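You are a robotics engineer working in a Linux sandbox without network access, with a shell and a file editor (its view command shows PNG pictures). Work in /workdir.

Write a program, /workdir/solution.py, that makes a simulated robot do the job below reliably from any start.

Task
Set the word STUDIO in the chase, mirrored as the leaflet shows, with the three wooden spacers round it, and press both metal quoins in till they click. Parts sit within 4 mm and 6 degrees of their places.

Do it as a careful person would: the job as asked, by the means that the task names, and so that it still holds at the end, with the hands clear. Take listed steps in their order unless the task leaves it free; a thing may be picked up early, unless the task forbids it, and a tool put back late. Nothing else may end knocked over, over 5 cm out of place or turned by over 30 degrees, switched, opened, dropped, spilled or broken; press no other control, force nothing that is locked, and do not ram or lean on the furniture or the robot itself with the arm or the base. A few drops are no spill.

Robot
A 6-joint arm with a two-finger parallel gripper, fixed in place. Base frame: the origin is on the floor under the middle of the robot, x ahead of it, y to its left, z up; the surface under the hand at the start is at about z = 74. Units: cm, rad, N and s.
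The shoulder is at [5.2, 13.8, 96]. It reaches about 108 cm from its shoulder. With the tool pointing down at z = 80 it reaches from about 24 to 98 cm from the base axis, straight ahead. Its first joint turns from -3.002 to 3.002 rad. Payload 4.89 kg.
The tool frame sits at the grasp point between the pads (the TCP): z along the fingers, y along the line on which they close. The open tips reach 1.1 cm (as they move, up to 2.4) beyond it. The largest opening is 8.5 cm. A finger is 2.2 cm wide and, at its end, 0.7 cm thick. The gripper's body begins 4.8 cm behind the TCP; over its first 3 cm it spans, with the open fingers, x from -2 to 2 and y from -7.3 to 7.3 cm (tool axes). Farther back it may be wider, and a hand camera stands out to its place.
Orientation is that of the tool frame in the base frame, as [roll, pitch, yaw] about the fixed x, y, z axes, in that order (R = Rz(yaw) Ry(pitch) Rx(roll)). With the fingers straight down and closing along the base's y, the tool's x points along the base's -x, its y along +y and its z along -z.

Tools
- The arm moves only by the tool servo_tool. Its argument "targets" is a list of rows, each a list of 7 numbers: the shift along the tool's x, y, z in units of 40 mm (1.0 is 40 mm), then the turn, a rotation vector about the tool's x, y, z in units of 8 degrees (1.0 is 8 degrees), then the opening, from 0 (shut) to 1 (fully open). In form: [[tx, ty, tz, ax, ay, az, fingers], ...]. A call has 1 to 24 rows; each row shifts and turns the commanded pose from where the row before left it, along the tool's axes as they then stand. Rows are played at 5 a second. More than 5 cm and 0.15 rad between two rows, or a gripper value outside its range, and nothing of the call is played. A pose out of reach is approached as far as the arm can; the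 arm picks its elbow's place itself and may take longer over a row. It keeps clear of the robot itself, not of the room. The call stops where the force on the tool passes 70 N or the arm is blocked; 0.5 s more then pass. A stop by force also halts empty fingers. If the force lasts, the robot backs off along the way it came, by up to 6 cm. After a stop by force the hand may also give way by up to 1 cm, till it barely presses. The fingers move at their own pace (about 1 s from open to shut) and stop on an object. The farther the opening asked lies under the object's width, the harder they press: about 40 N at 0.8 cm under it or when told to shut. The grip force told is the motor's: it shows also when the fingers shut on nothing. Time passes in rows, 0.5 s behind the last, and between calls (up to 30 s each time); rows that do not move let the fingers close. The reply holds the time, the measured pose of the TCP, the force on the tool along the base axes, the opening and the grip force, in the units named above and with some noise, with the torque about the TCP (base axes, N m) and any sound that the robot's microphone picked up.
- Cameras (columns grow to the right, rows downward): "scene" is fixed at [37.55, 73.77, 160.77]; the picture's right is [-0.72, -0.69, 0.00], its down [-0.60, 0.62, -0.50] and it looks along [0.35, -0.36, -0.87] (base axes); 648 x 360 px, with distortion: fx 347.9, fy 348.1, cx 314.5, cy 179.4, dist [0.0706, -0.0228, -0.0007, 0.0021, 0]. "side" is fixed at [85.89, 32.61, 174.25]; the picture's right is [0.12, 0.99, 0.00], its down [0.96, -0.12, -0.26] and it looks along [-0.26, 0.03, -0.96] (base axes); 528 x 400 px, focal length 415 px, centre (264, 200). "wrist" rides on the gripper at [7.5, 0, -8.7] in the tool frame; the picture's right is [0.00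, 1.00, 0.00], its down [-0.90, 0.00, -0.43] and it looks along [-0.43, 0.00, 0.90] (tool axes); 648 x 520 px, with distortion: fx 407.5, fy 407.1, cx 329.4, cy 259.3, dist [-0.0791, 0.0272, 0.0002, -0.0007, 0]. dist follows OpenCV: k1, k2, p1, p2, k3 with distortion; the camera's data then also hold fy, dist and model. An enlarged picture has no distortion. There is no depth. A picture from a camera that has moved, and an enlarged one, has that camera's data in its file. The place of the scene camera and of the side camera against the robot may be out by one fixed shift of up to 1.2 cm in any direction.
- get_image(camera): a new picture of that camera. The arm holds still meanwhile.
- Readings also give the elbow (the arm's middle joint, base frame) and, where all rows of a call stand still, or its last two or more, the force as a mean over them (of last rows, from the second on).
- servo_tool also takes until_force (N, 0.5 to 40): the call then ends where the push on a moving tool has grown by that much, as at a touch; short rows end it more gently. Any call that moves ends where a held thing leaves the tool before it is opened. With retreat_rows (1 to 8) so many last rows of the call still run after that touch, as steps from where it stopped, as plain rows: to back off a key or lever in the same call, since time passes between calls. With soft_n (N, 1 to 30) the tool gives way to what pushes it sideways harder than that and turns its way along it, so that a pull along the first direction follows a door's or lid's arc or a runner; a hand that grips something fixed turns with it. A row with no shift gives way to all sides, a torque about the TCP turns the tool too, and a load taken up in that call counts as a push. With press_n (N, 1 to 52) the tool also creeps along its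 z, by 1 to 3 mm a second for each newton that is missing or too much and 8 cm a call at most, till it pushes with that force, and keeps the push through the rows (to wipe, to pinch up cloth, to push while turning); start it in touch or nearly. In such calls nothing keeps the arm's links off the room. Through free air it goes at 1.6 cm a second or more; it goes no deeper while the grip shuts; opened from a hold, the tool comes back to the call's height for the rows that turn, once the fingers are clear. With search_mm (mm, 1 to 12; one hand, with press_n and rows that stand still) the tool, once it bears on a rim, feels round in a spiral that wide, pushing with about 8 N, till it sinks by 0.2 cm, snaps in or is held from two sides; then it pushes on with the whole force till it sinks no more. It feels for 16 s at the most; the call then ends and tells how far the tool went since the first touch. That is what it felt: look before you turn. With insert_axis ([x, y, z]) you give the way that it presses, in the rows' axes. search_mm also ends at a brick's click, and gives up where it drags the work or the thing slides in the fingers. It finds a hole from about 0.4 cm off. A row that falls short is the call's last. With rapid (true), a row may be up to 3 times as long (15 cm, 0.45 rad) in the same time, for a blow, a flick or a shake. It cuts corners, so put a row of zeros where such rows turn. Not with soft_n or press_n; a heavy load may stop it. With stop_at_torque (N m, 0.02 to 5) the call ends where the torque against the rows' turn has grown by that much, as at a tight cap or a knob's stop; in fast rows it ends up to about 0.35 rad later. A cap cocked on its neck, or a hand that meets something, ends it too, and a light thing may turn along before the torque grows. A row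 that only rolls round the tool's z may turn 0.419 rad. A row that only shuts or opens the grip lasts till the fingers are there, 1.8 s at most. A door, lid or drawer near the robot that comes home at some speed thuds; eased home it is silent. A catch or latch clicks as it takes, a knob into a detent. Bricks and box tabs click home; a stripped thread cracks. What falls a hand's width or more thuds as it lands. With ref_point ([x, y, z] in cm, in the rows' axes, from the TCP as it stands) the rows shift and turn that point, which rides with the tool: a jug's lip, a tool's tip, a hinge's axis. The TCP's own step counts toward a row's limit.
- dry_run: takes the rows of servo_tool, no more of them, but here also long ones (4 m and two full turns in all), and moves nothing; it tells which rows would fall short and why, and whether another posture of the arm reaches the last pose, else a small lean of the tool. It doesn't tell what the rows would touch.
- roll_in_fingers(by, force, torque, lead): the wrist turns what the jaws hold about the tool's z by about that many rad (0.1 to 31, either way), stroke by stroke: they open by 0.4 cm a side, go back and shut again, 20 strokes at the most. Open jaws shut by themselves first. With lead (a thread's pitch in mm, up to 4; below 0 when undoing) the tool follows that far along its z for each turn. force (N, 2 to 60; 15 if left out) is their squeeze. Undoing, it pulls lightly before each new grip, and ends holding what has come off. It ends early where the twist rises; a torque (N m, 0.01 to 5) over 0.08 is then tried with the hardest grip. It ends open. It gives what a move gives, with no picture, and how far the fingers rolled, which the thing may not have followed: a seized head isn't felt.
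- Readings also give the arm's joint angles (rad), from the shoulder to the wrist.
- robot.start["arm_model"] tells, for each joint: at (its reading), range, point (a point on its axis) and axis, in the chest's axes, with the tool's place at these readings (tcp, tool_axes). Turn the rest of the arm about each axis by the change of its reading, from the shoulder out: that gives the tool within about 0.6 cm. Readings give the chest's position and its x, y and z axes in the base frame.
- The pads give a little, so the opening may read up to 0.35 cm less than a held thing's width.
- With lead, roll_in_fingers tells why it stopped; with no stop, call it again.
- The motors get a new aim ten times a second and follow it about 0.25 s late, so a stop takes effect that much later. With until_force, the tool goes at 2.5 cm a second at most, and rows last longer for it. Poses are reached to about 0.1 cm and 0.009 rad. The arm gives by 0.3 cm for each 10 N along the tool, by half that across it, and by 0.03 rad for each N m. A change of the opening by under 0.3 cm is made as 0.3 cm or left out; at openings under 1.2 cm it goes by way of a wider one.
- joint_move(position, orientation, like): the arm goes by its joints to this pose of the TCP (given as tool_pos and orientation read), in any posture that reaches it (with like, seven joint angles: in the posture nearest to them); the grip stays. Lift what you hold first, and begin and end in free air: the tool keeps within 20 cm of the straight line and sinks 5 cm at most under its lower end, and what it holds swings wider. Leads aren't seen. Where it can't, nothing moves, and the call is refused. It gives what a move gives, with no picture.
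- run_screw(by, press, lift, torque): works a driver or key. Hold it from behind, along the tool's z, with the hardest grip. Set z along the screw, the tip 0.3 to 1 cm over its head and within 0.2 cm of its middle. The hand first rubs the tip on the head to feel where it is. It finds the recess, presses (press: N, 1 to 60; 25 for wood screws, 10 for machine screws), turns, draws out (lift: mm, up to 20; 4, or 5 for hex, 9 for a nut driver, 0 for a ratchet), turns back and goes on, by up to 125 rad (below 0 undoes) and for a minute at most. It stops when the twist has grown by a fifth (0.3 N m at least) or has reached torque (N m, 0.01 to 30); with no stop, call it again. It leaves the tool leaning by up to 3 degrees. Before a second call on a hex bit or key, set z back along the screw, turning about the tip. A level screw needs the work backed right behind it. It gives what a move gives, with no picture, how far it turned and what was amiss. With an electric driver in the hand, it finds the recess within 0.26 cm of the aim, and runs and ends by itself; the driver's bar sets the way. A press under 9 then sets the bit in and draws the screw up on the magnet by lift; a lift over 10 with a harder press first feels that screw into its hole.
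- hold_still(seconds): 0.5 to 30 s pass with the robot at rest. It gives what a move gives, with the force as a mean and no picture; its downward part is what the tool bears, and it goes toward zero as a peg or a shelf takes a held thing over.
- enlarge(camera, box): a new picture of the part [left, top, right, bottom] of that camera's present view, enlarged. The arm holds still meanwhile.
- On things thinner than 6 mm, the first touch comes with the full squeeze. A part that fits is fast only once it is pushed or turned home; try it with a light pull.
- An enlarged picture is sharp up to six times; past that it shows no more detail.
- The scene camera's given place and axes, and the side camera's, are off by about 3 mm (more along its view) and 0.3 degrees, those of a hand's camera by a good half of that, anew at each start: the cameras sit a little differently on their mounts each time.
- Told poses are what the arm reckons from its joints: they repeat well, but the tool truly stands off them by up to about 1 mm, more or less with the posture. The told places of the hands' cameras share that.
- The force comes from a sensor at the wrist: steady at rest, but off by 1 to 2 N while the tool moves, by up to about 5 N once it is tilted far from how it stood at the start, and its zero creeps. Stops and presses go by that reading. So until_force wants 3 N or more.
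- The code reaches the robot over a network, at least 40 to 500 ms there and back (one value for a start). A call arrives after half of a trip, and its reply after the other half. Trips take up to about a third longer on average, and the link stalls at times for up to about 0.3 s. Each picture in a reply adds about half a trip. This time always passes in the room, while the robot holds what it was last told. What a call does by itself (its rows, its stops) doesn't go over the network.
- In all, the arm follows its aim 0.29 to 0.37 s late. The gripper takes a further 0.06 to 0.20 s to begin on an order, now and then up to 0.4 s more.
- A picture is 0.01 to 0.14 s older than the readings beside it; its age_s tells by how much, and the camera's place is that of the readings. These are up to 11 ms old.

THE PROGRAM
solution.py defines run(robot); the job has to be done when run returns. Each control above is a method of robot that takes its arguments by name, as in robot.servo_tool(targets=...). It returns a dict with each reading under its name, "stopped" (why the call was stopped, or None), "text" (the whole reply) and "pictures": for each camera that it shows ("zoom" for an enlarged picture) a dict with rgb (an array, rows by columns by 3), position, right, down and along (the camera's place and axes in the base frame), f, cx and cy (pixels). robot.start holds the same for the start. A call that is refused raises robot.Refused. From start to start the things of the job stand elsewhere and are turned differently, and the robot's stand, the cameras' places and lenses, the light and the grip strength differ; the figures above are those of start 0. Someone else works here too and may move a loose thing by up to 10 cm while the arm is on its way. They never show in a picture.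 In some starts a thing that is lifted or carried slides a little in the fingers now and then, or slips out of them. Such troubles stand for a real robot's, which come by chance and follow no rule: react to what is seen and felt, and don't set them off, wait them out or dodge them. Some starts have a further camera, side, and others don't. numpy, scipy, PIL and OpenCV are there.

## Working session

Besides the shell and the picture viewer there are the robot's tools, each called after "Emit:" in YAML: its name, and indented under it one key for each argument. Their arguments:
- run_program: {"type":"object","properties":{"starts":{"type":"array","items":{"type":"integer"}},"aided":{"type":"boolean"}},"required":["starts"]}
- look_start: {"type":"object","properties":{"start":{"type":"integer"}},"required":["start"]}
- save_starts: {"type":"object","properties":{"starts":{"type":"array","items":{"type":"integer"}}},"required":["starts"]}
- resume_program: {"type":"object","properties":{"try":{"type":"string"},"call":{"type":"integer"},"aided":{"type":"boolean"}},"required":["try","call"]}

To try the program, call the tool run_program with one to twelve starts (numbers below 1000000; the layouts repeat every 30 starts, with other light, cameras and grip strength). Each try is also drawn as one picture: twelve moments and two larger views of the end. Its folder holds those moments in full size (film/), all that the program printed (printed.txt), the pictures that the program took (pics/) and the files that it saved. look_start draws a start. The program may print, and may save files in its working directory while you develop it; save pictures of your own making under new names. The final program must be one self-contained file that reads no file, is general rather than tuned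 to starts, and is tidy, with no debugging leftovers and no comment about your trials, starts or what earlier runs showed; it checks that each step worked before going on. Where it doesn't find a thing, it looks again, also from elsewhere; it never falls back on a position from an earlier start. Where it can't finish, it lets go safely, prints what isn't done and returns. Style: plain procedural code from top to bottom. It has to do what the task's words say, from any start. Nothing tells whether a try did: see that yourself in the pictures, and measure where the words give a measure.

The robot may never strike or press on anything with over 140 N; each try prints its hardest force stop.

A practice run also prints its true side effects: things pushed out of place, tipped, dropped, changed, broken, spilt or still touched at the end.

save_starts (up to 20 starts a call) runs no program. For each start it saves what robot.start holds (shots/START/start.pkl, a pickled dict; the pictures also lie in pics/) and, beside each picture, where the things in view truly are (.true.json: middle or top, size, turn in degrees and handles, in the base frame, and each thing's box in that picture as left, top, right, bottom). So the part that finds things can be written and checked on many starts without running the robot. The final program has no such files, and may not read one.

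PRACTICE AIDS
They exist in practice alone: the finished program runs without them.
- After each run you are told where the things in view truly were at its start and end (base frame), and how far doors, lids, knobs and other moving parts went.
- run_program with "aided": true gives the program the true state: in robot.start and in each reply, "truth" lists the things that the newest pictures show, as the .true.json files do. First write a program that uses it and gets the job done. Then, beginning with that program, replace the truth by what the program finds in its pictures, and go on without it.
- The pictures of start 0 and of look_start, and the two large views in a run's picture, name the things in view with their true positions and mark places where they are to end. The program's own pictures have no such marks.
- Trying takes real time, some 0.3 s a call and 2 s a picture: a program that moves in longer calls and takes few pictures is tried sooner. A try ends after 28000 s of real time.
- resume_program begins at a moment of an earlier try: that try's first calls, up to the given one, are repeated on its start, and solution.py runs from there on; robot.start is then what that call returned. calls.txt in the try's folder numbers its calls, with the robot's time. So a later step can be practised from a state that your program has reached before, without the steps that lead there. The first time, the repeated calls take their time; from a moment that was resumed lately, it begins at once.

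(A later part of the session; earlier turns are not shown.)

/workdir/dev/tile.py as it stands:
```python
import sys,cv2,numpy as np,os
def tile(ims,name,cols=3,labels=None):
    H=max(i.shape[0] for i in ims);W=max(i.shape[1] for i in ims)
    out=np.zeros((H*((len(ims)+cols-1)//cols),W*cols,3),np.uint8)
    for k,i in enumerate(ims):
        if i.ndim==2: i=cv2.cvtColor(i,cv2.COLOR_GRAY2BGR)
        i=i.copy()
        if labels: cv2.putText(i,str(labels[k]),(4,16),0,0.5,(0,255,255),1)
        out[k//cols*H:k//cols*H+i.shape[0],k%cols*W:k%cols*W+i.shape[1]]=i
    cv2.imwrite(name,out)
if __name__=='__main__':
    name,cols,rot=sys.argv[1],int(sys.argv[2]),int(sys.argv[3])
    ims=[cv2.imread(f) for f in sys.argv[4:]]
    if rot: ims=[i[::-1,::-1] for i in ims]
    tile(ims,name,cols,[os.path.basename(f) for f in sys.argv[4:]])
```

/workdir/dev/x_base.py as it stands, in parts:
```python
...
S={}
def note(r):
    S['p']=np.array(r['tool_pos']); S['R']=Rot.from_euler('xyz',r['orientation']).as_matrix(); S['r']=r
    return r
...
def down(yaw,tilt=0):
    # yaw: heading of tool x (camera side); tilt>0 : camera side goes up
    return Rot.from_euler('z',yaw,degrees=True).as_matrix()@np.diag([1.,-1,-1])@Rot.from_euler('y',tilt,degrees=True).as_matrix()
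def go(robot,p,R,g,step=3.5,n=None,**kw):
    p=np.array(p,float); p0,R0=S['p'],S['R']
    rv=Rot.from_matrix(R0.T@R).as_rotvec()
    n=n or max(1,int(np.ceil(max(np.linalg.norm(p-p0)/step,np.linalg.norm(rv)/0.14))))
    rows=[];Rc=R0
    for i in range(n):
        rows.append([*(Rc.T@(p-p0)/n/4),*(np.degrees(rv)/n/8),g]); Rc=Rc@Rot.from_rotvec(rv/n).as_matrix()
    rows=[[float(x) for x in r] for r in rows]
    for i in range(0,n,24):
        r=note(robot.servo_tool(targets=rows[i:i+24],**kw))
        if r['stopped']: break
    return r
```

```bash
cd /workdir && sed -e 's/st=stopped in row.*/STOP/' -e 's/T=\[[^]]*\]//' -e 's/st=None {}//' runs/006_start0/printed.txt | head -73 | grep -v still | cut -c1-190; P=runs/006_start0/pics;  python3 dev/tile.py v/a.png 4 0 $P/*zoom.png
```

```text
(70, 33, 92) 180 -20 t=2.5 p=[69.99, 33.0, 91.97] o=[-3.14, 0.347, -3.138] F=[-1.6, -0.3, -0.7]  w=8.53 gf=0.1  [0.326, 0.52, 0.0, 1.628, 2.478, 1.681, 0.304]
(66, 33, 90) 180 0 t=4.0 p=[66.03, 33.02, 90.05] o=[3.138, 0.003, 3.14] F=[0.1, 0.0, -0.6]  w=8.53 gf=0.2  [0.305, 0.55, 0.0, 1.497, 2.053, 1.567, 0.305]
(66, 30, 92) 135 0 t=6.0 p=[65.94, 29.97, 92.01] o=[3.14, 0.0, 2.354] F=[-0.6, 0.4, -0.3]  w=8.53 gf=0.0  [0.262, 0.499, 0.0, 1.522, 2.023, 1.569, 1.049]
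(66, 31, 94) 90 -10 t=8.0 p=[66.02, 30.99, 93.98] o=[-3.14, 0.176, 1.572] F=[0.2, 0.1, -0.7]  w=8.53 gf=0.1  [0.337, 0.538, 0.0, 1.401, 1.88, 1.737, 1.911]
(64, 33, 92) 45 0 t=10.0 p=[63.99, 32.97, 91.99] o=[3.14, 0.004, 0.787] F=[0.5, 0.4, -0.8]  w=8.53 gf=0.1  [0.316, 0.496, 0.0, 1.529, 2.023, 1.574, 2.67]
(64, 33, 90) 30 0 t=11.2 p=[64.05, 33.01, 90.02] o=[-3.141, -0.004, 0.518] F=[-0.1, 0.4, 0.4]  w=8.53 gf=0.1  [0.314, 0.515, 0.0, 1.555, 2.073, 1.569, 2.937]
(64, 33, 92) 120 0 t=14.4 p=[64.06, 33.05, 92.06] o=[3.141, 0.0, 2.103] F=[0.0, -0.2, -1.0]  w=8.53 gf=0.0  [0.316, 0.496, 0.0, 1.527, 2.023, 1.571, 1.354]
(66, 35, 92) 225 0 t=18.0 p=[65.98, 34.98, 92.09] o=[3.142, -0.002, -2.358] F=[-0.5, -0.1, -0.8]  w=8.53 gf=0.0  [0.333, 0.553, 0.0, 1.435, 1.986, 1.571, -0.449]
(66, 35, 94) 270 -10 t=20.1 p=[66.02, 34.97, 93.99] o=[-3.141, 0.174, -1.576] F=[-0.3, 0.8, -1.1]  w=8.53 gf=0.1  [0.274, 0.499, 0.0, 1.492, 2.039, 1.403, -1.286]
(64, 35, 92) 315 0 t=22.1 p=[63.99, 34.95, 91.98] o=[-3.14, 0.003, -0.779] F=[0.1, -0.1, 0.1]  w=8.53 gf=0.2  [0.342, 0.515, 0.0, 1.499, 2.014, 1.566, -2.021]
(64, 33, 90) 360 0 t=24.1 p=[63.95, 33.04, 90.0] o=[3.14, -0.003, -0.003] F=[-0.4, 0.8, 0.1]  w=8.53 gf=0.0  [0.316, 0.515, 0.0, 1.557, 2.073, 1.573, -2.82]
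(66, 33, 90) 270 0 t=27.3 p=[66.09, 32.98, 89.99] o=[3.138, 0.0, -1.571] F=[0.2, 0.6, -0.2]  w=8.53 gf=0.0  [0.305, 0.555, 0.0, 1.489, 2.04, 1.569, -1.265]
(66, 33, 84) 180 30 t=30.5 p=[65.98, 33.01, 84.05] o=[-3.14, -0.524, 3.138] F=[-0.2, 0.6, -0.3]  w=8.53 gf=0.0  [0.26, 0.873, 0.0, 1.047, 1.412, 1.442, 0.229]
(66, 26, 80) 180 0 t=32.1 p=[65.98, 26.01, 79.96] o=[3.138, 0.0, -3.141] F=[-0.4, 0.5, -0.8]  w=8.53 gf=0.1  [0.202, 0.625, 0.0, 1.681, 2.307, 1.569, 0.202]
(66, 40, 80) 180 0 t=33.8 p=[65.96, 40.05, 79.98] o=[-3.136, 0.0, -3.141] F=[-0.4, -0.6, -1.0]  w=8.53 gf=0.0  [0.403, 0.752, 0.0, 1.438, 2.189, 1.576, 0.405]
(66, 26, 80) 90 0 t=37.0 p=[66.11, 26.0, 79.94] o=[-3.14, -0.003, 1.571] F=[-0.1, 0.2, 0.1]  w=8.53 gf=0.1  [0.201, 0.628, 0.0, 1.676, 2.302, 1.567, 1.772]
(64, 40, 80) 180 0 t=40.2 p=[63.88, 39.93, 79.99] o=[-3.136, 0.0, -3.138] F=[0.0, -0.3, -0.4]  w=8.53 gf=0.1  [0.414, 0.717, 0.0, 1.504, 2.22, 1.574, 0.41]
(64, 40, 80) 270 0 t=43.4 p=[64.07, 40.03, 80.0] o=[3.138, 0.004, -1.574] F=[-0.8, 0.4, -0.5]  w=8.53 gf=0.0  [0.41, 0.721, 0.0, 1.499, 2.218, 1.567, -1.155]
(61, 34, 80) 350 0 t=46.2 p=[60.97, 33.95, 79.99] o=[-3.138, 0.0, -0.178] F=[-0.9, 0.2, -0.4]  w=8.53 gf=0.1  [0.344, 0.611, 0.0, 1.707, 2.32, 1.567, -2.621]
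(66, 33, 85) 260 0 t=49.5 p=[66.06, 33.04, 85.03] o=[-3.138, 0.0, -1.74] F=[-0.6, 0.5, -0.1]  w=8.53 gf=0.1  [0.307, 0.613, 0.0, 1.541, 2.157, 1.573, -1.094]
(64.4, 12.8, 79) 267 10 t=51.7 p=[64.36, 12.81, 79.09] o=[3.141, -0.175, -1.626] F=[0.3, -0.3, -0.1]  w=8.53 gf=0.0 
(64.4, 12.8, 79) 177 10 t=55.1 p=[64.3, 12.76, 78.94] o=[-3.137, -0.178, 3.089] F=[-0.1, 0.1, -0.3]  w=8.53 gf=0.1 
(64.4, 12.8, 79) 87 10 t=58.4 p=[64.47, 12.85, 79.02] o=[-3.142, -0.173, 1.52] F=[0.3, 1.0, 0.1]  w=8.53 gf=0.2 
(52.7, 25.6, 79) 96 10 t=60.4 p=[52.61, 25.53, 79.0] o=[3.136, -0.178, 1.677] F=[-0.1, 0.5, 0.1]  w=8.53 gf=0.0 
(52.7, 25.6, 79) 186 10 t=63.6 p=[52.78, 25.63, 79.0] o=[-3.141, -0.176, -3.035] F=[0.2, 0.2, 0.0]  w=8.53 gf=0.0 
(52.7, 25.6, 79) 276 10 t=67.0 p=[52.62, 25.63, 79.03] o=[3.136, -0.175, -1.464] F=[-0.3, -0.5, -0.4]  w=8.53 gf=0.1 
(52.7, 25.6, 79) 366 10 t=70.3 p=[52.74, 25.57, 79.06] o=[-3.141, -0.178, 0.105] F=[-0.4, 0.4, -0.1]  w=8.53 gf=0.0 
t=76.9 p=[53.99, 12.02, 80.06] o=[-3.138, 0.0, -3.135] F=[-0.2, 0.5, 0.1]  w=8.53 gf=0.1 
zeros
t=77.8 p=[53.99, 12.01, 80.07] o=[-3.138, 0.0, -3.133] F=[-0.3, 0.3, 0.1]  w=8.53 gf=0.1 st=None {'mean force': [-0.27, 0.49, 0.06]}
t=78.8 p=[53.99, 12.01, 80.07] o=[-3.138, 0.0, -3.133] F=[-0.3, 0.5, 0.2]  w=8.53 gf=0.1 st=None {'mean force': [-0.3, 0.47, 0.08]}
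t=79.7 p=[53.99, 12.01, 80.07] o=[-3.138, 0.0, -3.133] F=[-0.4, 0.5, 0.0]  w=8.53 gf=0.2 st=None {'mean force': [-0.28, 0.48, 0.09]}
small
t=80.6 p=[53.99, 12.02, 80.07] o=[-3.138, 0.0, 3.141] F=[0.0, 0.7, 0.3]  w=8.53 gf=0.2 
t=81.5 p=[53.99, 12.01, 80.07] o=[-3.138, 0.0, 3.141] F=[0.0, 0.7, 0.2]  w=8.53 gf=0.1 
t=82.4 p=[53.92, 12.09, 80.09] o=[-3.138, 0.0, 3.141] F=[-0.6, 0.4, 0.1]  w=8.53 gf=0.1 
t=83.4 p=[53.92, 12.09, 80.09] o=[-3.138, 0.0, 3.133] F=[-0.6, 0.5, 0.0]  w=8.53 gf=0.1 
t=84.3 p=[53.92, 12.09, 80.09] o=[-3.138, 0.0, 3.133] F=[-0.7, 0.6, -0.2]  w=8.53 gf=0.0 
t=85.2 p=[53.87, 12.16, 80.07] o=[-3.138, 0.0, 3.133] F=[-0.5, -0.1, -0.4]  w=8.53 gf=0.1 
t=86.1 p=[53.88, 12.14, 80.06] o=[-3.138, 0.0, 3.133] F=[-0.1, -0.2, -0.4]  w=8.53 gf=0.1 
t=87.0 p=[53.9, 12.08, 80.08] o=[-3.138, 0.0, 3.133] F=[-0.3, 0.1, 0.2]  w=8.53 gf=0.1 
t=88.0 p=[53.89, 12.09, 80.09] o=[-3.138, 0.0, 3.133] F=[-0.3, -0.1, 0.2]  w=8.53 gf=0.0 
t=88.9 p=[53.89, 12.09, 80.09] o=[-3.138, 0.0, -3.141] F=[-0.5, 0.1, 0.4]  w=8.53 gf=0.0 
t=89.8 p=[53.98, 12.02, 80.07] o=[-3.138, 0.0, -3.141] F=[-0.1, 0.3, 0.0]  w=8.53 gf=0.0 
t=90.7 p=[53.98, 12.02, 80.07] o=[-3.138, 0.0, -3.141] F=[-0.3, 0.3, -0.1]  w=8.53 gf=0.1 
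correct
t=91.6 p=[53.98, 12.04, 79.95] o=[-3.138, 0.0, -3.141] F=[-0.8, 0.6, 0.0]  w=8.53 gf=0.0 
t=92.5 p=[54.04, 11.95, 80.08] o=[3.133, 0.0, 3.141] F=[-1.2, 0.2, -0.3]  w=8.53 gf=0.1 
t=93.5 p=[53.97, 12.01, 79.98] o=[-3.138, 0.0, 3.141] F=[0.1, 0.0, -0.2]  w=8.53 gf=0.2 
8.5 t=95.7 p=[54.0, 12.03, 77.97] o=[-3.138, 0.0, 3.141] F=[-0.1, 1.2, 0.2]  w=8.53 gf=0.0 st=None {'mean force': [-0.03, 1.1, 0.04]}
  touch t=101.0 p=[54.02, 12.06, 75.07] o=[3.14, 0.005, -3.133] F=[0.3, 0.4, 0.9]  w=8.53 gf=0.2 STOP
7 t=105.0 p=[53.94, 11.9, 78.02] o=[3.14, -0.007, -3.142] F=[0.4, 0.1, -0.9]  w=7.05 gf=0.0 st=None {'mean force': [0.52, 0.18, -0.69]}
  touch t=109.2 p=[53.97, 11.97, 75.61] o=[3.14, 0.005, 3.141] F=[0.0, 0.0, 1.0]  w=7.05 gf=0.0 STOP
6 t=113.2 p=[54.06, 12.01, 78.0] o=[-3.138, -0.002, -3.141] F=[-0.2, 0.4, -0.9]  w=6.05 gf=0.0 st=None {'mean force': [-0.32, 0.45, -0.9]}
  touch t=117.2 p=[54.05, 11.98, 75.89] o=[-3.138, -0.002, -3.141] F=[-0.4, 0.0, 0.4]  w=6.05 gf=0.1 STOP
5 t=121.1 p=[54.04, 11.98, 77.92] o=[3.131, -0.004, -3.141] F=[0.0, 0.5, -0.3]  w=5.05 gf=0.1 st=None {'mean force': [-0.01, 0.5, -0.18]}
  touch t=125.0 p=[54.04, 12.0, 76.09] o=[3.14, 0.002, 3.141] F=[0.8, 0.4, 0.0]  w=5.05 gf=0.8 STOP
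4 t=129.0 p=[53.95, 12.05, 78.0] o=[-3.138, -0.003, 3.141] F=[0.1, 0.4, -0.3]  w=4.05 gf=0.0 st=None {'mean force': [0.08, 0.25, -0.44]}
  touch t=132.5 p=[53.97, 12.02, 76.24] o=[-3.14, -0.003, 3.141] F=[-0.6, -0.3, 0.0]  w=4.05 gf=0.1 STOP
3 t=136.4 p=[54.01, 11.95, 78.03] o=[-3.14, 0.0, -3.142] F=[-0.1, 0.0, 0.3]  w=3.05 gf=0.0 st=None {'mean force': [-0.07, -0.11, 0.15]}
  touch t=139.7 p=[53.99, 11.97, 76.33] o=[-3.14, 0.0, -3.142] F=[-0.2, -0.1, 0.5]  w=3.05 gf=0.0 STOP
2 t=143.7 p=[53.98, 11.98, 77.98] o=[-3.14, 0.0, -3.142] F=[-0.3, 0.1, -0.5]  w=2.05 gf=0.0 st=None {'mean force': [-0.24, 0.16, -0.64]}
  touch t=147.1 p=[54.0, 11.98, 76.41] o=[-3.14, 0.0, -3.142] F=[-0.3, 0.3, 0.1]  w=2.05 gf=0.1 STOP
1.4 t=151.1 p=[53.98, 11.99, 78.0] o=[3.138, 0.005, 3.142] F=[0.2, 0.2, -0.5]  w=1.45 gf=0.1 st=None {'mean force': [0.08, 0.09, -0.43]}
  touch t=154.3 p=[53.99, 11.99, 76.4] o=[-3.14, 0.0, -3.141] F=[-0.1, 0.6, 0.2]  w=1.45 gf=0.0 STOP
```

View /workdir/v/a.png

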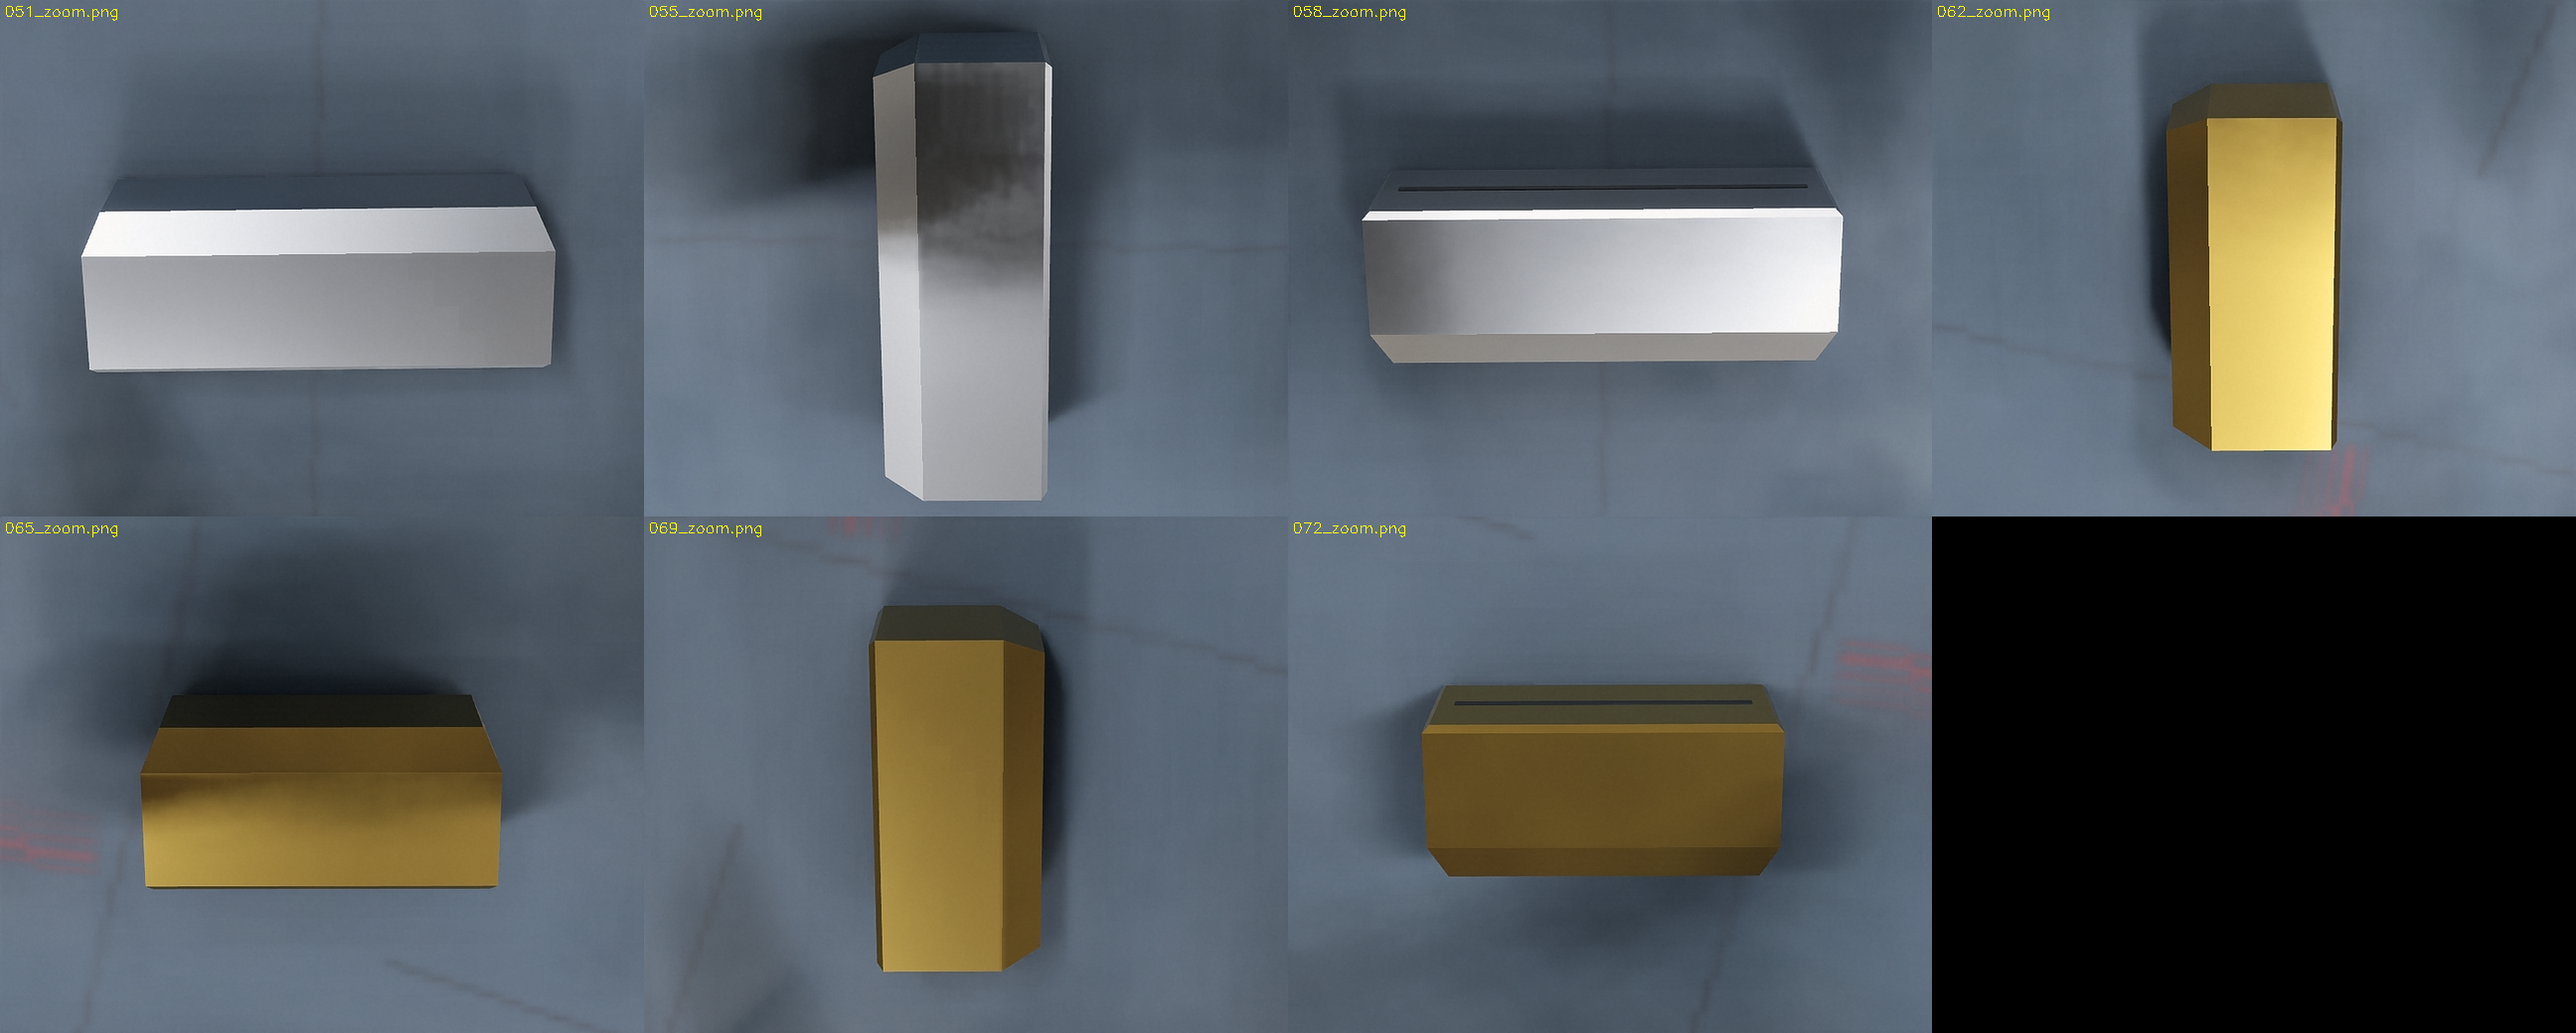

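```bash
cd /workdir && cat > dev/cv.py <<'E'
import json,glob,cv2,numpy as np,pickle
def load(f):
    c=json.load(open(f[:-4]+'.json'))
    for k in ('position','right','down','along'): c[k]=np.array(c[k],float)
    c['rgb']=cv2.imread(f)[:,:,::-1].copy(); c['file']=f
    return c
def project(c,P):
    d=np.asarray(P,float)-c['position']; z=d@c['along']; x=d@c['right']/z; y=d@c['down']/z
    k=c.get('dist')
    if k is not None:
        r2=x*x+y*y; s=1+k[0]*r2+k[1]*r2*r2
        x,y=x*s+2*k[2]*x*y+k[3]*(r2+2*x*x), y*s+k[2]*(r2+2*y*y)+2*k[3]*x*y
    return np.stack([c['cx']+c['f']*x,c['cy']+c.get('fy',c['f'])*y],-1)
def ortho(c,x0,x1,y0,y1,z,res):
    X,Y=np.meshgrid(np.arange(x0,x1,res),np.arange(y0,y1,res),indexing='ij')
    uv=project(c,np.stack([X,Y,0*X+z],-1)).astype(np.float32)
    return cv2.remap(c['rgb'],uv[...,0],uv[...,1],cv2.INTER_LINEAR)
E
cat > dev/t1.py <<'E'
from cv import *
fs=sorted(glob.glob('/workdir/runs/006_start0/pics/*wrist.png'))[1:21]
cs=[load(f) for f in fs]
def gm(i):
    g=cv2.GaussianBlur(i.astype(np.float32).mean(2),(0,0),1); return np.hypot(cv2.Sobel(g,-1,1,0),cv2.Sobel(g,-1,0,1))
for z in np.arange(74,76.2,0.1):
    G=np.array([np.minimum(gm(ortho(c,57,80,15,50,z,0.04)),40) for c in cs[:13]])
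    print(round(z,1),(np.median(G,0)**2).mean().round(1),end='; ')
O=np.median([ortho(c,57,80,15,50,75.5,0.025) for c in cs[:13]],0).astype(np.uint8)
O=(255*(O/255)**0.7).astype(np.uint8)
for x in range(57,80): cv2.line(O,(0,(x-57)*40),(12,(x-57)*40),(255,255,0)); cv2.putText(O,str(x),(14,(x-57)*40+4),0,0.4,(255,255,0))
for y in range(15,50): cv2.line(O,((y-15)*40,0),((y-15)*40,12),(255,255,0)); cv2.putText(O,str(y),((y-15)*40-8,24),0,0.4,(255,255,0))
cv2.imwrite('/workdir/v/a.png',O[:,:,::-1])
E
python3 dev/t1.py
```

```text
74.0 69.8; 74.1 73.4; 74.2 77.1; 74.3 81.8; 74.4 86.2; 74.5 90.0; 74.6 94.1; 74.7 97.4; 74.8 100.9; 74.9 107.0; 75.0 113.0; 75.1 119.5; 75.2 125.8; 75.3 130.0; 75.4 131.7; 75.5 132.3; 75.6 132.7; 75.7 134.8; 75.8 134.7; 75.9 135.3; 76.0 134.7; 76.1 134.4; 76.2 132.6; 
```

View /workdir/v/a.png

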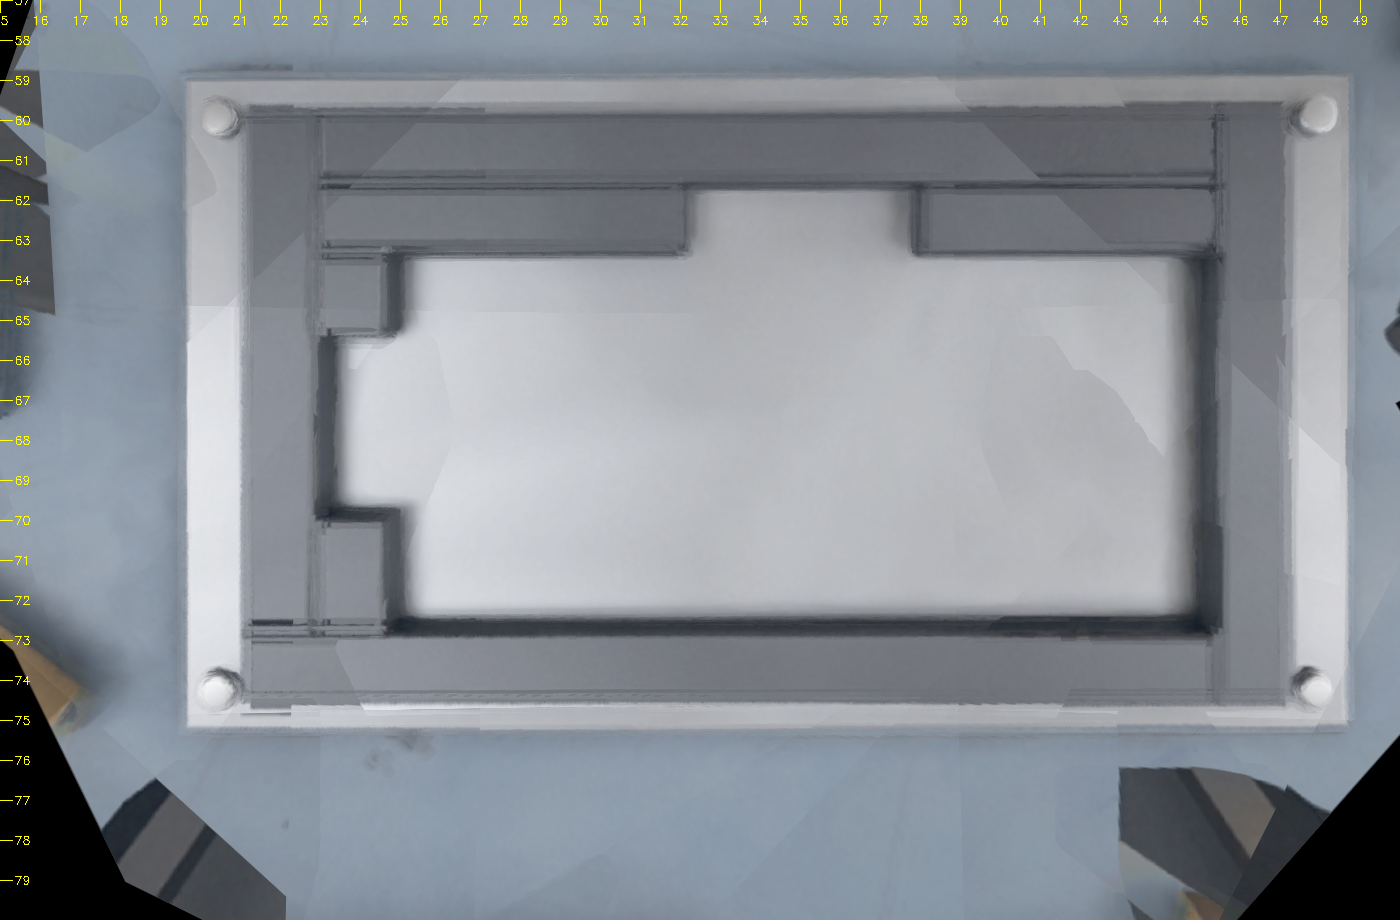

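```bash
cd /workdir && cat > dev/edge.py <<'E'
from cv import *
from scipy.spatial.transform import Rotation as Rot
def prism(profile,x0,x1):
    """profile: ccw list of (y,z)"""
    pr=np.array(profile,float); n=len(pr)
    V=np.vstack([np.c_[np.full(n,x0),pr],np.c_[np.full(n,x1),pr]])
    d=np.roll(pr,-1,0)-pr; N=np.c_[np.zeros(n),d[:,1],-d[:,0]]; N/=np.linalg.norm(N,axis=1)[:,None]
    N=np.vstack([N,[-1,0,0],[1,0,0]]); D=np.r_[(N[:n]*V[:n]).sum(1),-x0,x1]
    E=[]
    for i in range(n):
        j=(i+1)%n
        E+=[(i,j,i,n),(n+i,n+j,i,n+1),(i,n+i,i,(i-1)%n)]
    return dict(V=V,N=N,D=D,E=np.array(E))
def box(x0,x1,y0,y1,z0,z1): return prism([(y0,z0),(y1,z0),(y1,z1),(y0,z1)],x0,x1)
def hidden(solids,eye,P):
    out=np.zeros(len(P),bool)
    for s in solids:
        a=P@s['N'].T-s['D']+0.004; b=(eye-P)@s['N'].T
        t=-a/np.where(abs(b)<1e-9,1e-9,b)
        lo=np.where(b<0,t,0).max(1).clip(0); hi=np.where(b>=0,t,1).min(1)
        out|=lo<hi
    return out
def fixcam(c,h):
    c=dict(c); A=np.stack([c['right'],c['down'],c['along']],1)
    c['position']=c['position']+A@h[:3]; A=A@Rot.from_rotvec(h[3:6]).as_matrix()
    c['right'],c['down'],c['along']=A.T
    return c
def measure(c,uv,nrm,rad):
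    if 'lin' not in c: c['lin']=cv2.GaussianBlur(np.sqrt(c['rgb'].astype(np.float32)+4)*16,(0,0),0.6)
    s=np.arange(-rad-1,rad+1.01,0.5); tn=np.c_[-nrm[:,1],nrm[:,0]]
    pr=0
    for o in (-2,-1,0,1,2):
        q=(uv[:,None]+s[None,:,None]*nrm[:,None]+o*tn[:,None]).astype(np.float32)
        pr=pr+cv2.remap(c['lin'],q[...,0],q[...,1],cv2.INTER_CUBIC,borderMode=cv2.BORDER_REPLICATE)/5
    g=np.linalg.norm(pr[:,2:]-pr[:,:-2],axis=2); s=s[1:-1]
    pk=(g[:,1:-1]>=g[:,:-2])&(g[:,1:-1]>g[:,2:])
    sc=pk*np.sqrt(g[:,1:-1])*np.exp(-(s[1:-1]/rad)**2)
    k=sc.argmax(1)+1; i=np.arange(len(k)); a,b,d=g[i,k-1],g[i,k],g[i,k+1]
    off=s[k]+0.25*(a-d)/np.minimum(a-2*b+d,-1e-6)
    return off,np.where(sc.max(1)>0,b,0)
def fit(cs,build,x,sig,rads,mask=None,draw=None,pix=0):
    """build(x)->(solids,R,t,handeye)"""
    x0=x.copy()
    for rad in rads:
        sol,R,t,h=build(x); obs=[]
        for c in cs:
            measure(c,np.zeros((1,2)),np.ones((1,2)),1)
            cc=fixcam(c,h); eye=R.T@(cc['position']-t); I=[]
            base=0
            for s in sol:
                fr=s['N']@eye>s['D']
                for a,b,f,g in s['E']:
                    if fr[f] or fr[g]:
                        L=np.linalg.norm(np.diff(project(cc,s['V'][[a,b]]@R.T+t),axis=0)); n=int(min(L,900)/6)
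                        I+=[(base+a,base+b,(k+1)/(n+1)) for k in range(n)]
                base+=len(s['V'])
            I=np.array(I); A=I[:,0].astype(int);B=I[:,1].astype(int);w=I[:,2:]
            V=np.vstack([s['V'] for s in sol]); P=V[A]*(1-w)+V[B]*w
            uv=project(cc,P@R.T+t)+pix; d=project(cc,(P+(V[B]-V[A])*1e-3)@R.T+t)+pix-uv; d/=np.linalg.norm(d,axis=1)[:,None]; nr=np.c_[-d[:,1],d[:,0]]
            H,W=c['rgb'].shape[:2]
            ok=~hidden(sol,eye,P)&(uv[:,0]>8)&(uv[:,0]<W-8)&(uv[:,1]>8)&(uv[:,1]<H-8)
            if mask: ok&=mask(uv,P)
            if ok.sum()==0: continue
            off,st=measure(c,uv[ok],nr[ok],rad); g=st>6; k=np.flatnonzero(ok)[g]
            obs.append((c,A[k],B[k],w[k],uv[k]+off[g,None]*nr[k],nr[k],uv[ok]))
        def res(x):
            sol,R,t,h=build(x); V=np.vstack([s['V'] for s in sol])@R.T+t
            return np.concatenate([((project(fixcam(c,h),V[A]*(1-w)+V[B]*w)+pix-q)*nr).sum(1) for c,A,B,w,q,nr,_ in obs])
        r=res(x); J=np.stack([(res(x+1e-4*e)-r)/1e-4 for e in np.eye(len(x))],1); dx=0*x
        for it in range(8):
            wt=1/(1+((r+J@dx)/(rad*0.25))**2)
            dx=np.linalg.solve(J.T@(J*wt[:,None])+np.diag(1/sig**2),-J.T@(wt*r)-(x-x0)/sig**2)
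        x=x+dx
    print('n',len(r),'mad',np.median(abs(r+J@dx)))
    if draw:
        from tile import tile
        ims=[]
        for k in draw:
            im=cv2.resize(obs[k][0]['rgb'][:,:,::-1],None,fx=2,fy=2,interpolation=cv2.INTER_CUBIC)
            for u,v in obs[k][6]: im[int(round(2*v+.5)),int(round(2*u+.5))]=(0,0,255)
            ims.append(im)
        tile(ims,'/workdir/v/a.png',2)
    return x
def nofinger(uv,P): return (uv[:,1]<312)|((abs(uv[:,0]-329)<125)&(uv[:,1]<495))
E
cat > dev/t2.py <<'E'
from edge import *
fs=sorted(glob.glob('/workdir/runs/006_start0/pics/*wrist.png'))[1:21]
cs=[load(f) for f in fs]
P=dict(x=68.05,y=35.05,yaw=-1.5708,a=10.38,b=4.75,wl=1.8,wr=1.8,wf=1.8,wn=1.8,qr=1.7,qn=1.7,g0=-2.95,g1=2.95,h0=-2.65,h1=1.85,p0=-13.7,p1=15.4,r0=-9.2,r1=7.4,zp=74.8,zw=76,zl=76,zl2=76,hx=0,hy=0,hz=0,ra=0,rb=0,rc=0)
K=list(P)
def build(x):
    p=type('o',(),dict(zip(K,x)))
    a,b=p.a,p.b; R_=a+p.qr; N=-b-p.qn
    sol=[box(p.p0,p.p1,p.r0,p.r1,74,p.zp),box(-a-p.wl,-a,N-p.wn,b+p.wf,p.zp,p.zw),box(-a,R_+p.wr,b,b+p.wf,p.zp,p.zw),box(R_,R_+p.wr,N-p.wn,b,p.zp,p.zw),box(-a,R_,N-p.wn,N,p.zp,p.zw),
      box(-a,p.g0,N,-b,p.zp,p.zl),box(p.g1,R_,N,-b,p.zp,p.zl),box(a,R_,-b,p.h0,p.zp,p.zl2),box(a,R_,p.h1,b,p.zp,p.zl2)]
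    return sol,Rot.from_euler('z',p.yaw).as_matrix(),np.array([p.x,p.y,0]),x[-6:]
x=np.array(list(P.values()),float); sig=np.full(len(x),1.); sig[-6:-3]=0.1; sig[-3:]=0.003
x=fit(cs,build,x,sig,[10,8,6,4,4,3,3,2,2],nofinger,draw=[13,15])
print({k:round(float(v),4) for k,v in zip(K,x)})
E
python3 dev/t2.py
```

```text
n 15007 mad 0.38017557544754377
{'x': 68.0375, 'y': 35.0221, 'yaw': -1.5689, 'a': 10.3251, 'b': 4.7492, 'wl': 1.7554, 'wr': 1.8176, 'wf': 1.6714, 'wn': 1.8291, 'qr': 1.6591, 'qn': 1.6491, 'g0': -2.9476, 'g1': 2.9307, 'h0': -2.6796, 'h1': 1.8032, 'p0': -14.3268, 'p1': 15.9671, 'r0': -9.3702, 'r1': 7.5591, 'zp': 74.7958, 'zw': 75.8276, 'zl': 75.7154, 'zl2': 75.7218, 'hx': 0.1219, 'hy': -0.1733, 'hz': -0.2713, 'ra': -0.0036, 'rb': -0.0015, 'rc': 0.0004}
```

View /workdir/v/a.png

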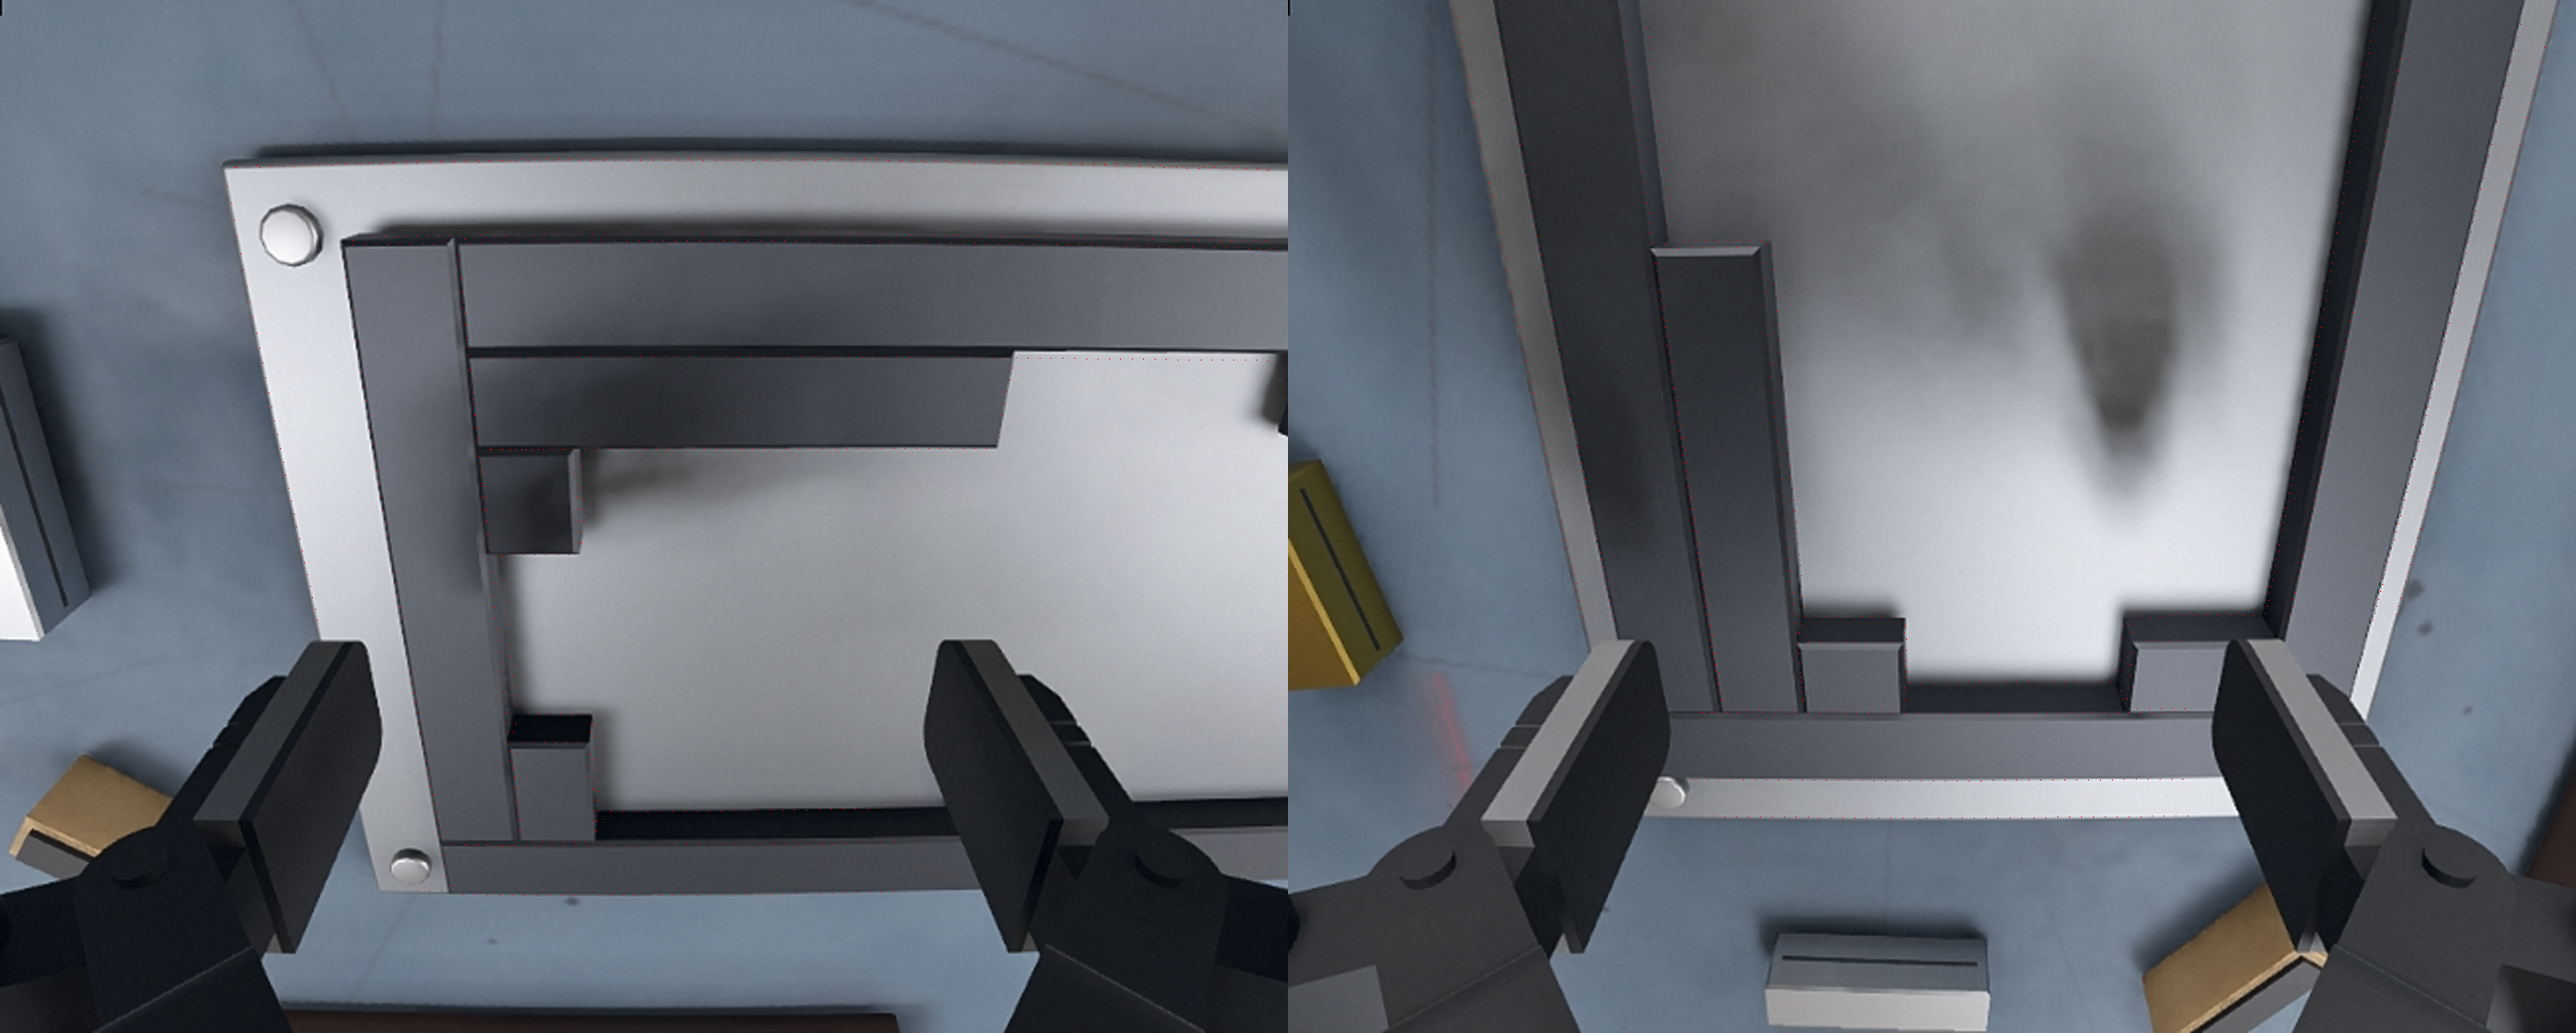

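```bash
cd /workdir && python3 - <<'E'
s=open('dev/x_base.py').read()
s=s.replace("p0,R0=S['p'],S['R']","p0,R0=S.get('cmd') or (S['p'],S['R'])").replace("""        if r['stopped']: break
    return r""","""        if r['stopped']: break
    S['cmd']=(p,R)
    if r['stopped']:
        d=p-p0; S['cmd']=(p0+d*((S['p']-p0)@d)/(d@d),R)
    return r""")
open('dev/x_base.py','w').write(s)
E
cat dev/x_base.py > solution.py; cat >> solution.py <<'E'
def run(robot):
    note(robot.start)
    def zoom(P,w,cam='wrist'):
        c=robot.get_image(camera='wrist')['pictures']['wrist'] if cam=='wrist' else robot.start['pictures'][cam]
        H,W=c['rgb'].shape[:2]
        d=np.array(P)-c['position']; u=c['cx']+c['f']*d@c['right']/(d@c['along']); v=c['cy']+c['f']*d@c['down']/(d@c['along'])
        robot.enlarge(camera=cam,box=[int(max(0,u-w)),int(max(0,v-w*H/W)),int(min(W,u+w)),int(min(H,v+w*H/W))])
    if abs(S['p'][1]-16.13)<0.1:
        for y in (180,135,225):
            go(robot,(85,10,82),down(y),1); zoom([85,10,92],45,'scene')
        go(robot,(70,30,90),down(180),1)
        go(robot,(75,30,95),down(180,-90),1); zoom([62,30,95],110,'side')
        go(robot,(70,30,90),down(180),1)
        go(robot,(70,30,90),down(90),1)
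        go(robot,(75,30,95),Rot.from_euler('y',-90,degrees=True).as_matrix()@down(90),1); zoom([62,30,95],110,'side')
        go(robot,(70,30,90),down(90),1)
        go(robot,(68,35,82),down(180),0)
        for n,(x,y),yaw in [('table',(56,35),180),('plate',(68,35),180),('plate',(68,28),180),('far wall',(74.3,35),180),('lug',(63.4,28),180),('lug2',(71.3,24.4),180),('left wall',(68,46.5),180)]:
            go(robot,(x,y,79),down(yaw),0)
            r=go(robot,(x,y,76),down(yaw),0,n=24,until_force=4); print(n,r['tool_pos'],r['wrist_force'])
            go(robot,(x,y,79.5),down(yaw),0)
        for (x,y),(dx,dy),yaw in [((68,43.7),(0,1.5),180),((71.3,26.4),(0,-1.5),180),((67.6,24.7),(0,-1.5),180),((63.5,36.3),(0,1.5),180),((63.5,33.8),(0,-1.5),180),
             ((71.1,35),(1.5,0),90),((65,28),(-1.5,0),90),((63.3,35),(-1.5,0),90),((68.2,24.8),(1.5,0),90),((67,24.8),(-1.5,0),90)]:
            go(robot,(x,y,79.5),down(yaw),0); go(robot,(x,y,77.5),down(yaw),0,until_force=10)
            r=go(robot,(x+dx,y+dy,77.5),down(yaw),0,n=24,until_force=4); print((dx,dy),r['tool_pos'],r['orientation'],r['wrist_force'],bool(r['stopped']))
            go(robot,(x,y,77.5),down(yaw),0);go(robot,(x,y,79.5),down(yaw),0)
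        return
    go(robot,(56,15,105),down(180,-20),1)
    T={t['name']:t for t in robot.start['truth']}
    go(robot,(56,35,100),down(180,-20),1)
    T.update({t['name']:t for t in robot.get_image(camera='wrist')['truth']})
    yaw0=180
    for n,t in sorted(T.items(),key=lambda k:k[1]['centre'][1]):
        if 'block' not in n: continue
        c=np.array(t['centre']); print(n,c,t['yaw'])
        for y,tl in ((180,-25),(120,12),(240,12)) :
            R=down(y,tl); p=c+[0,0,1]-R@(np.array([7.5,0,-8.7])+15.5*np.array([-.43,0,.9]))
            go(robot,S['p']+[0,0,2],S['R'],1)
            go(robot,p+[0,0,2],R,1); r=go(robot,p,R,1); zoom(c+[0,0,1],115)
E
```

```text
(no output)
```

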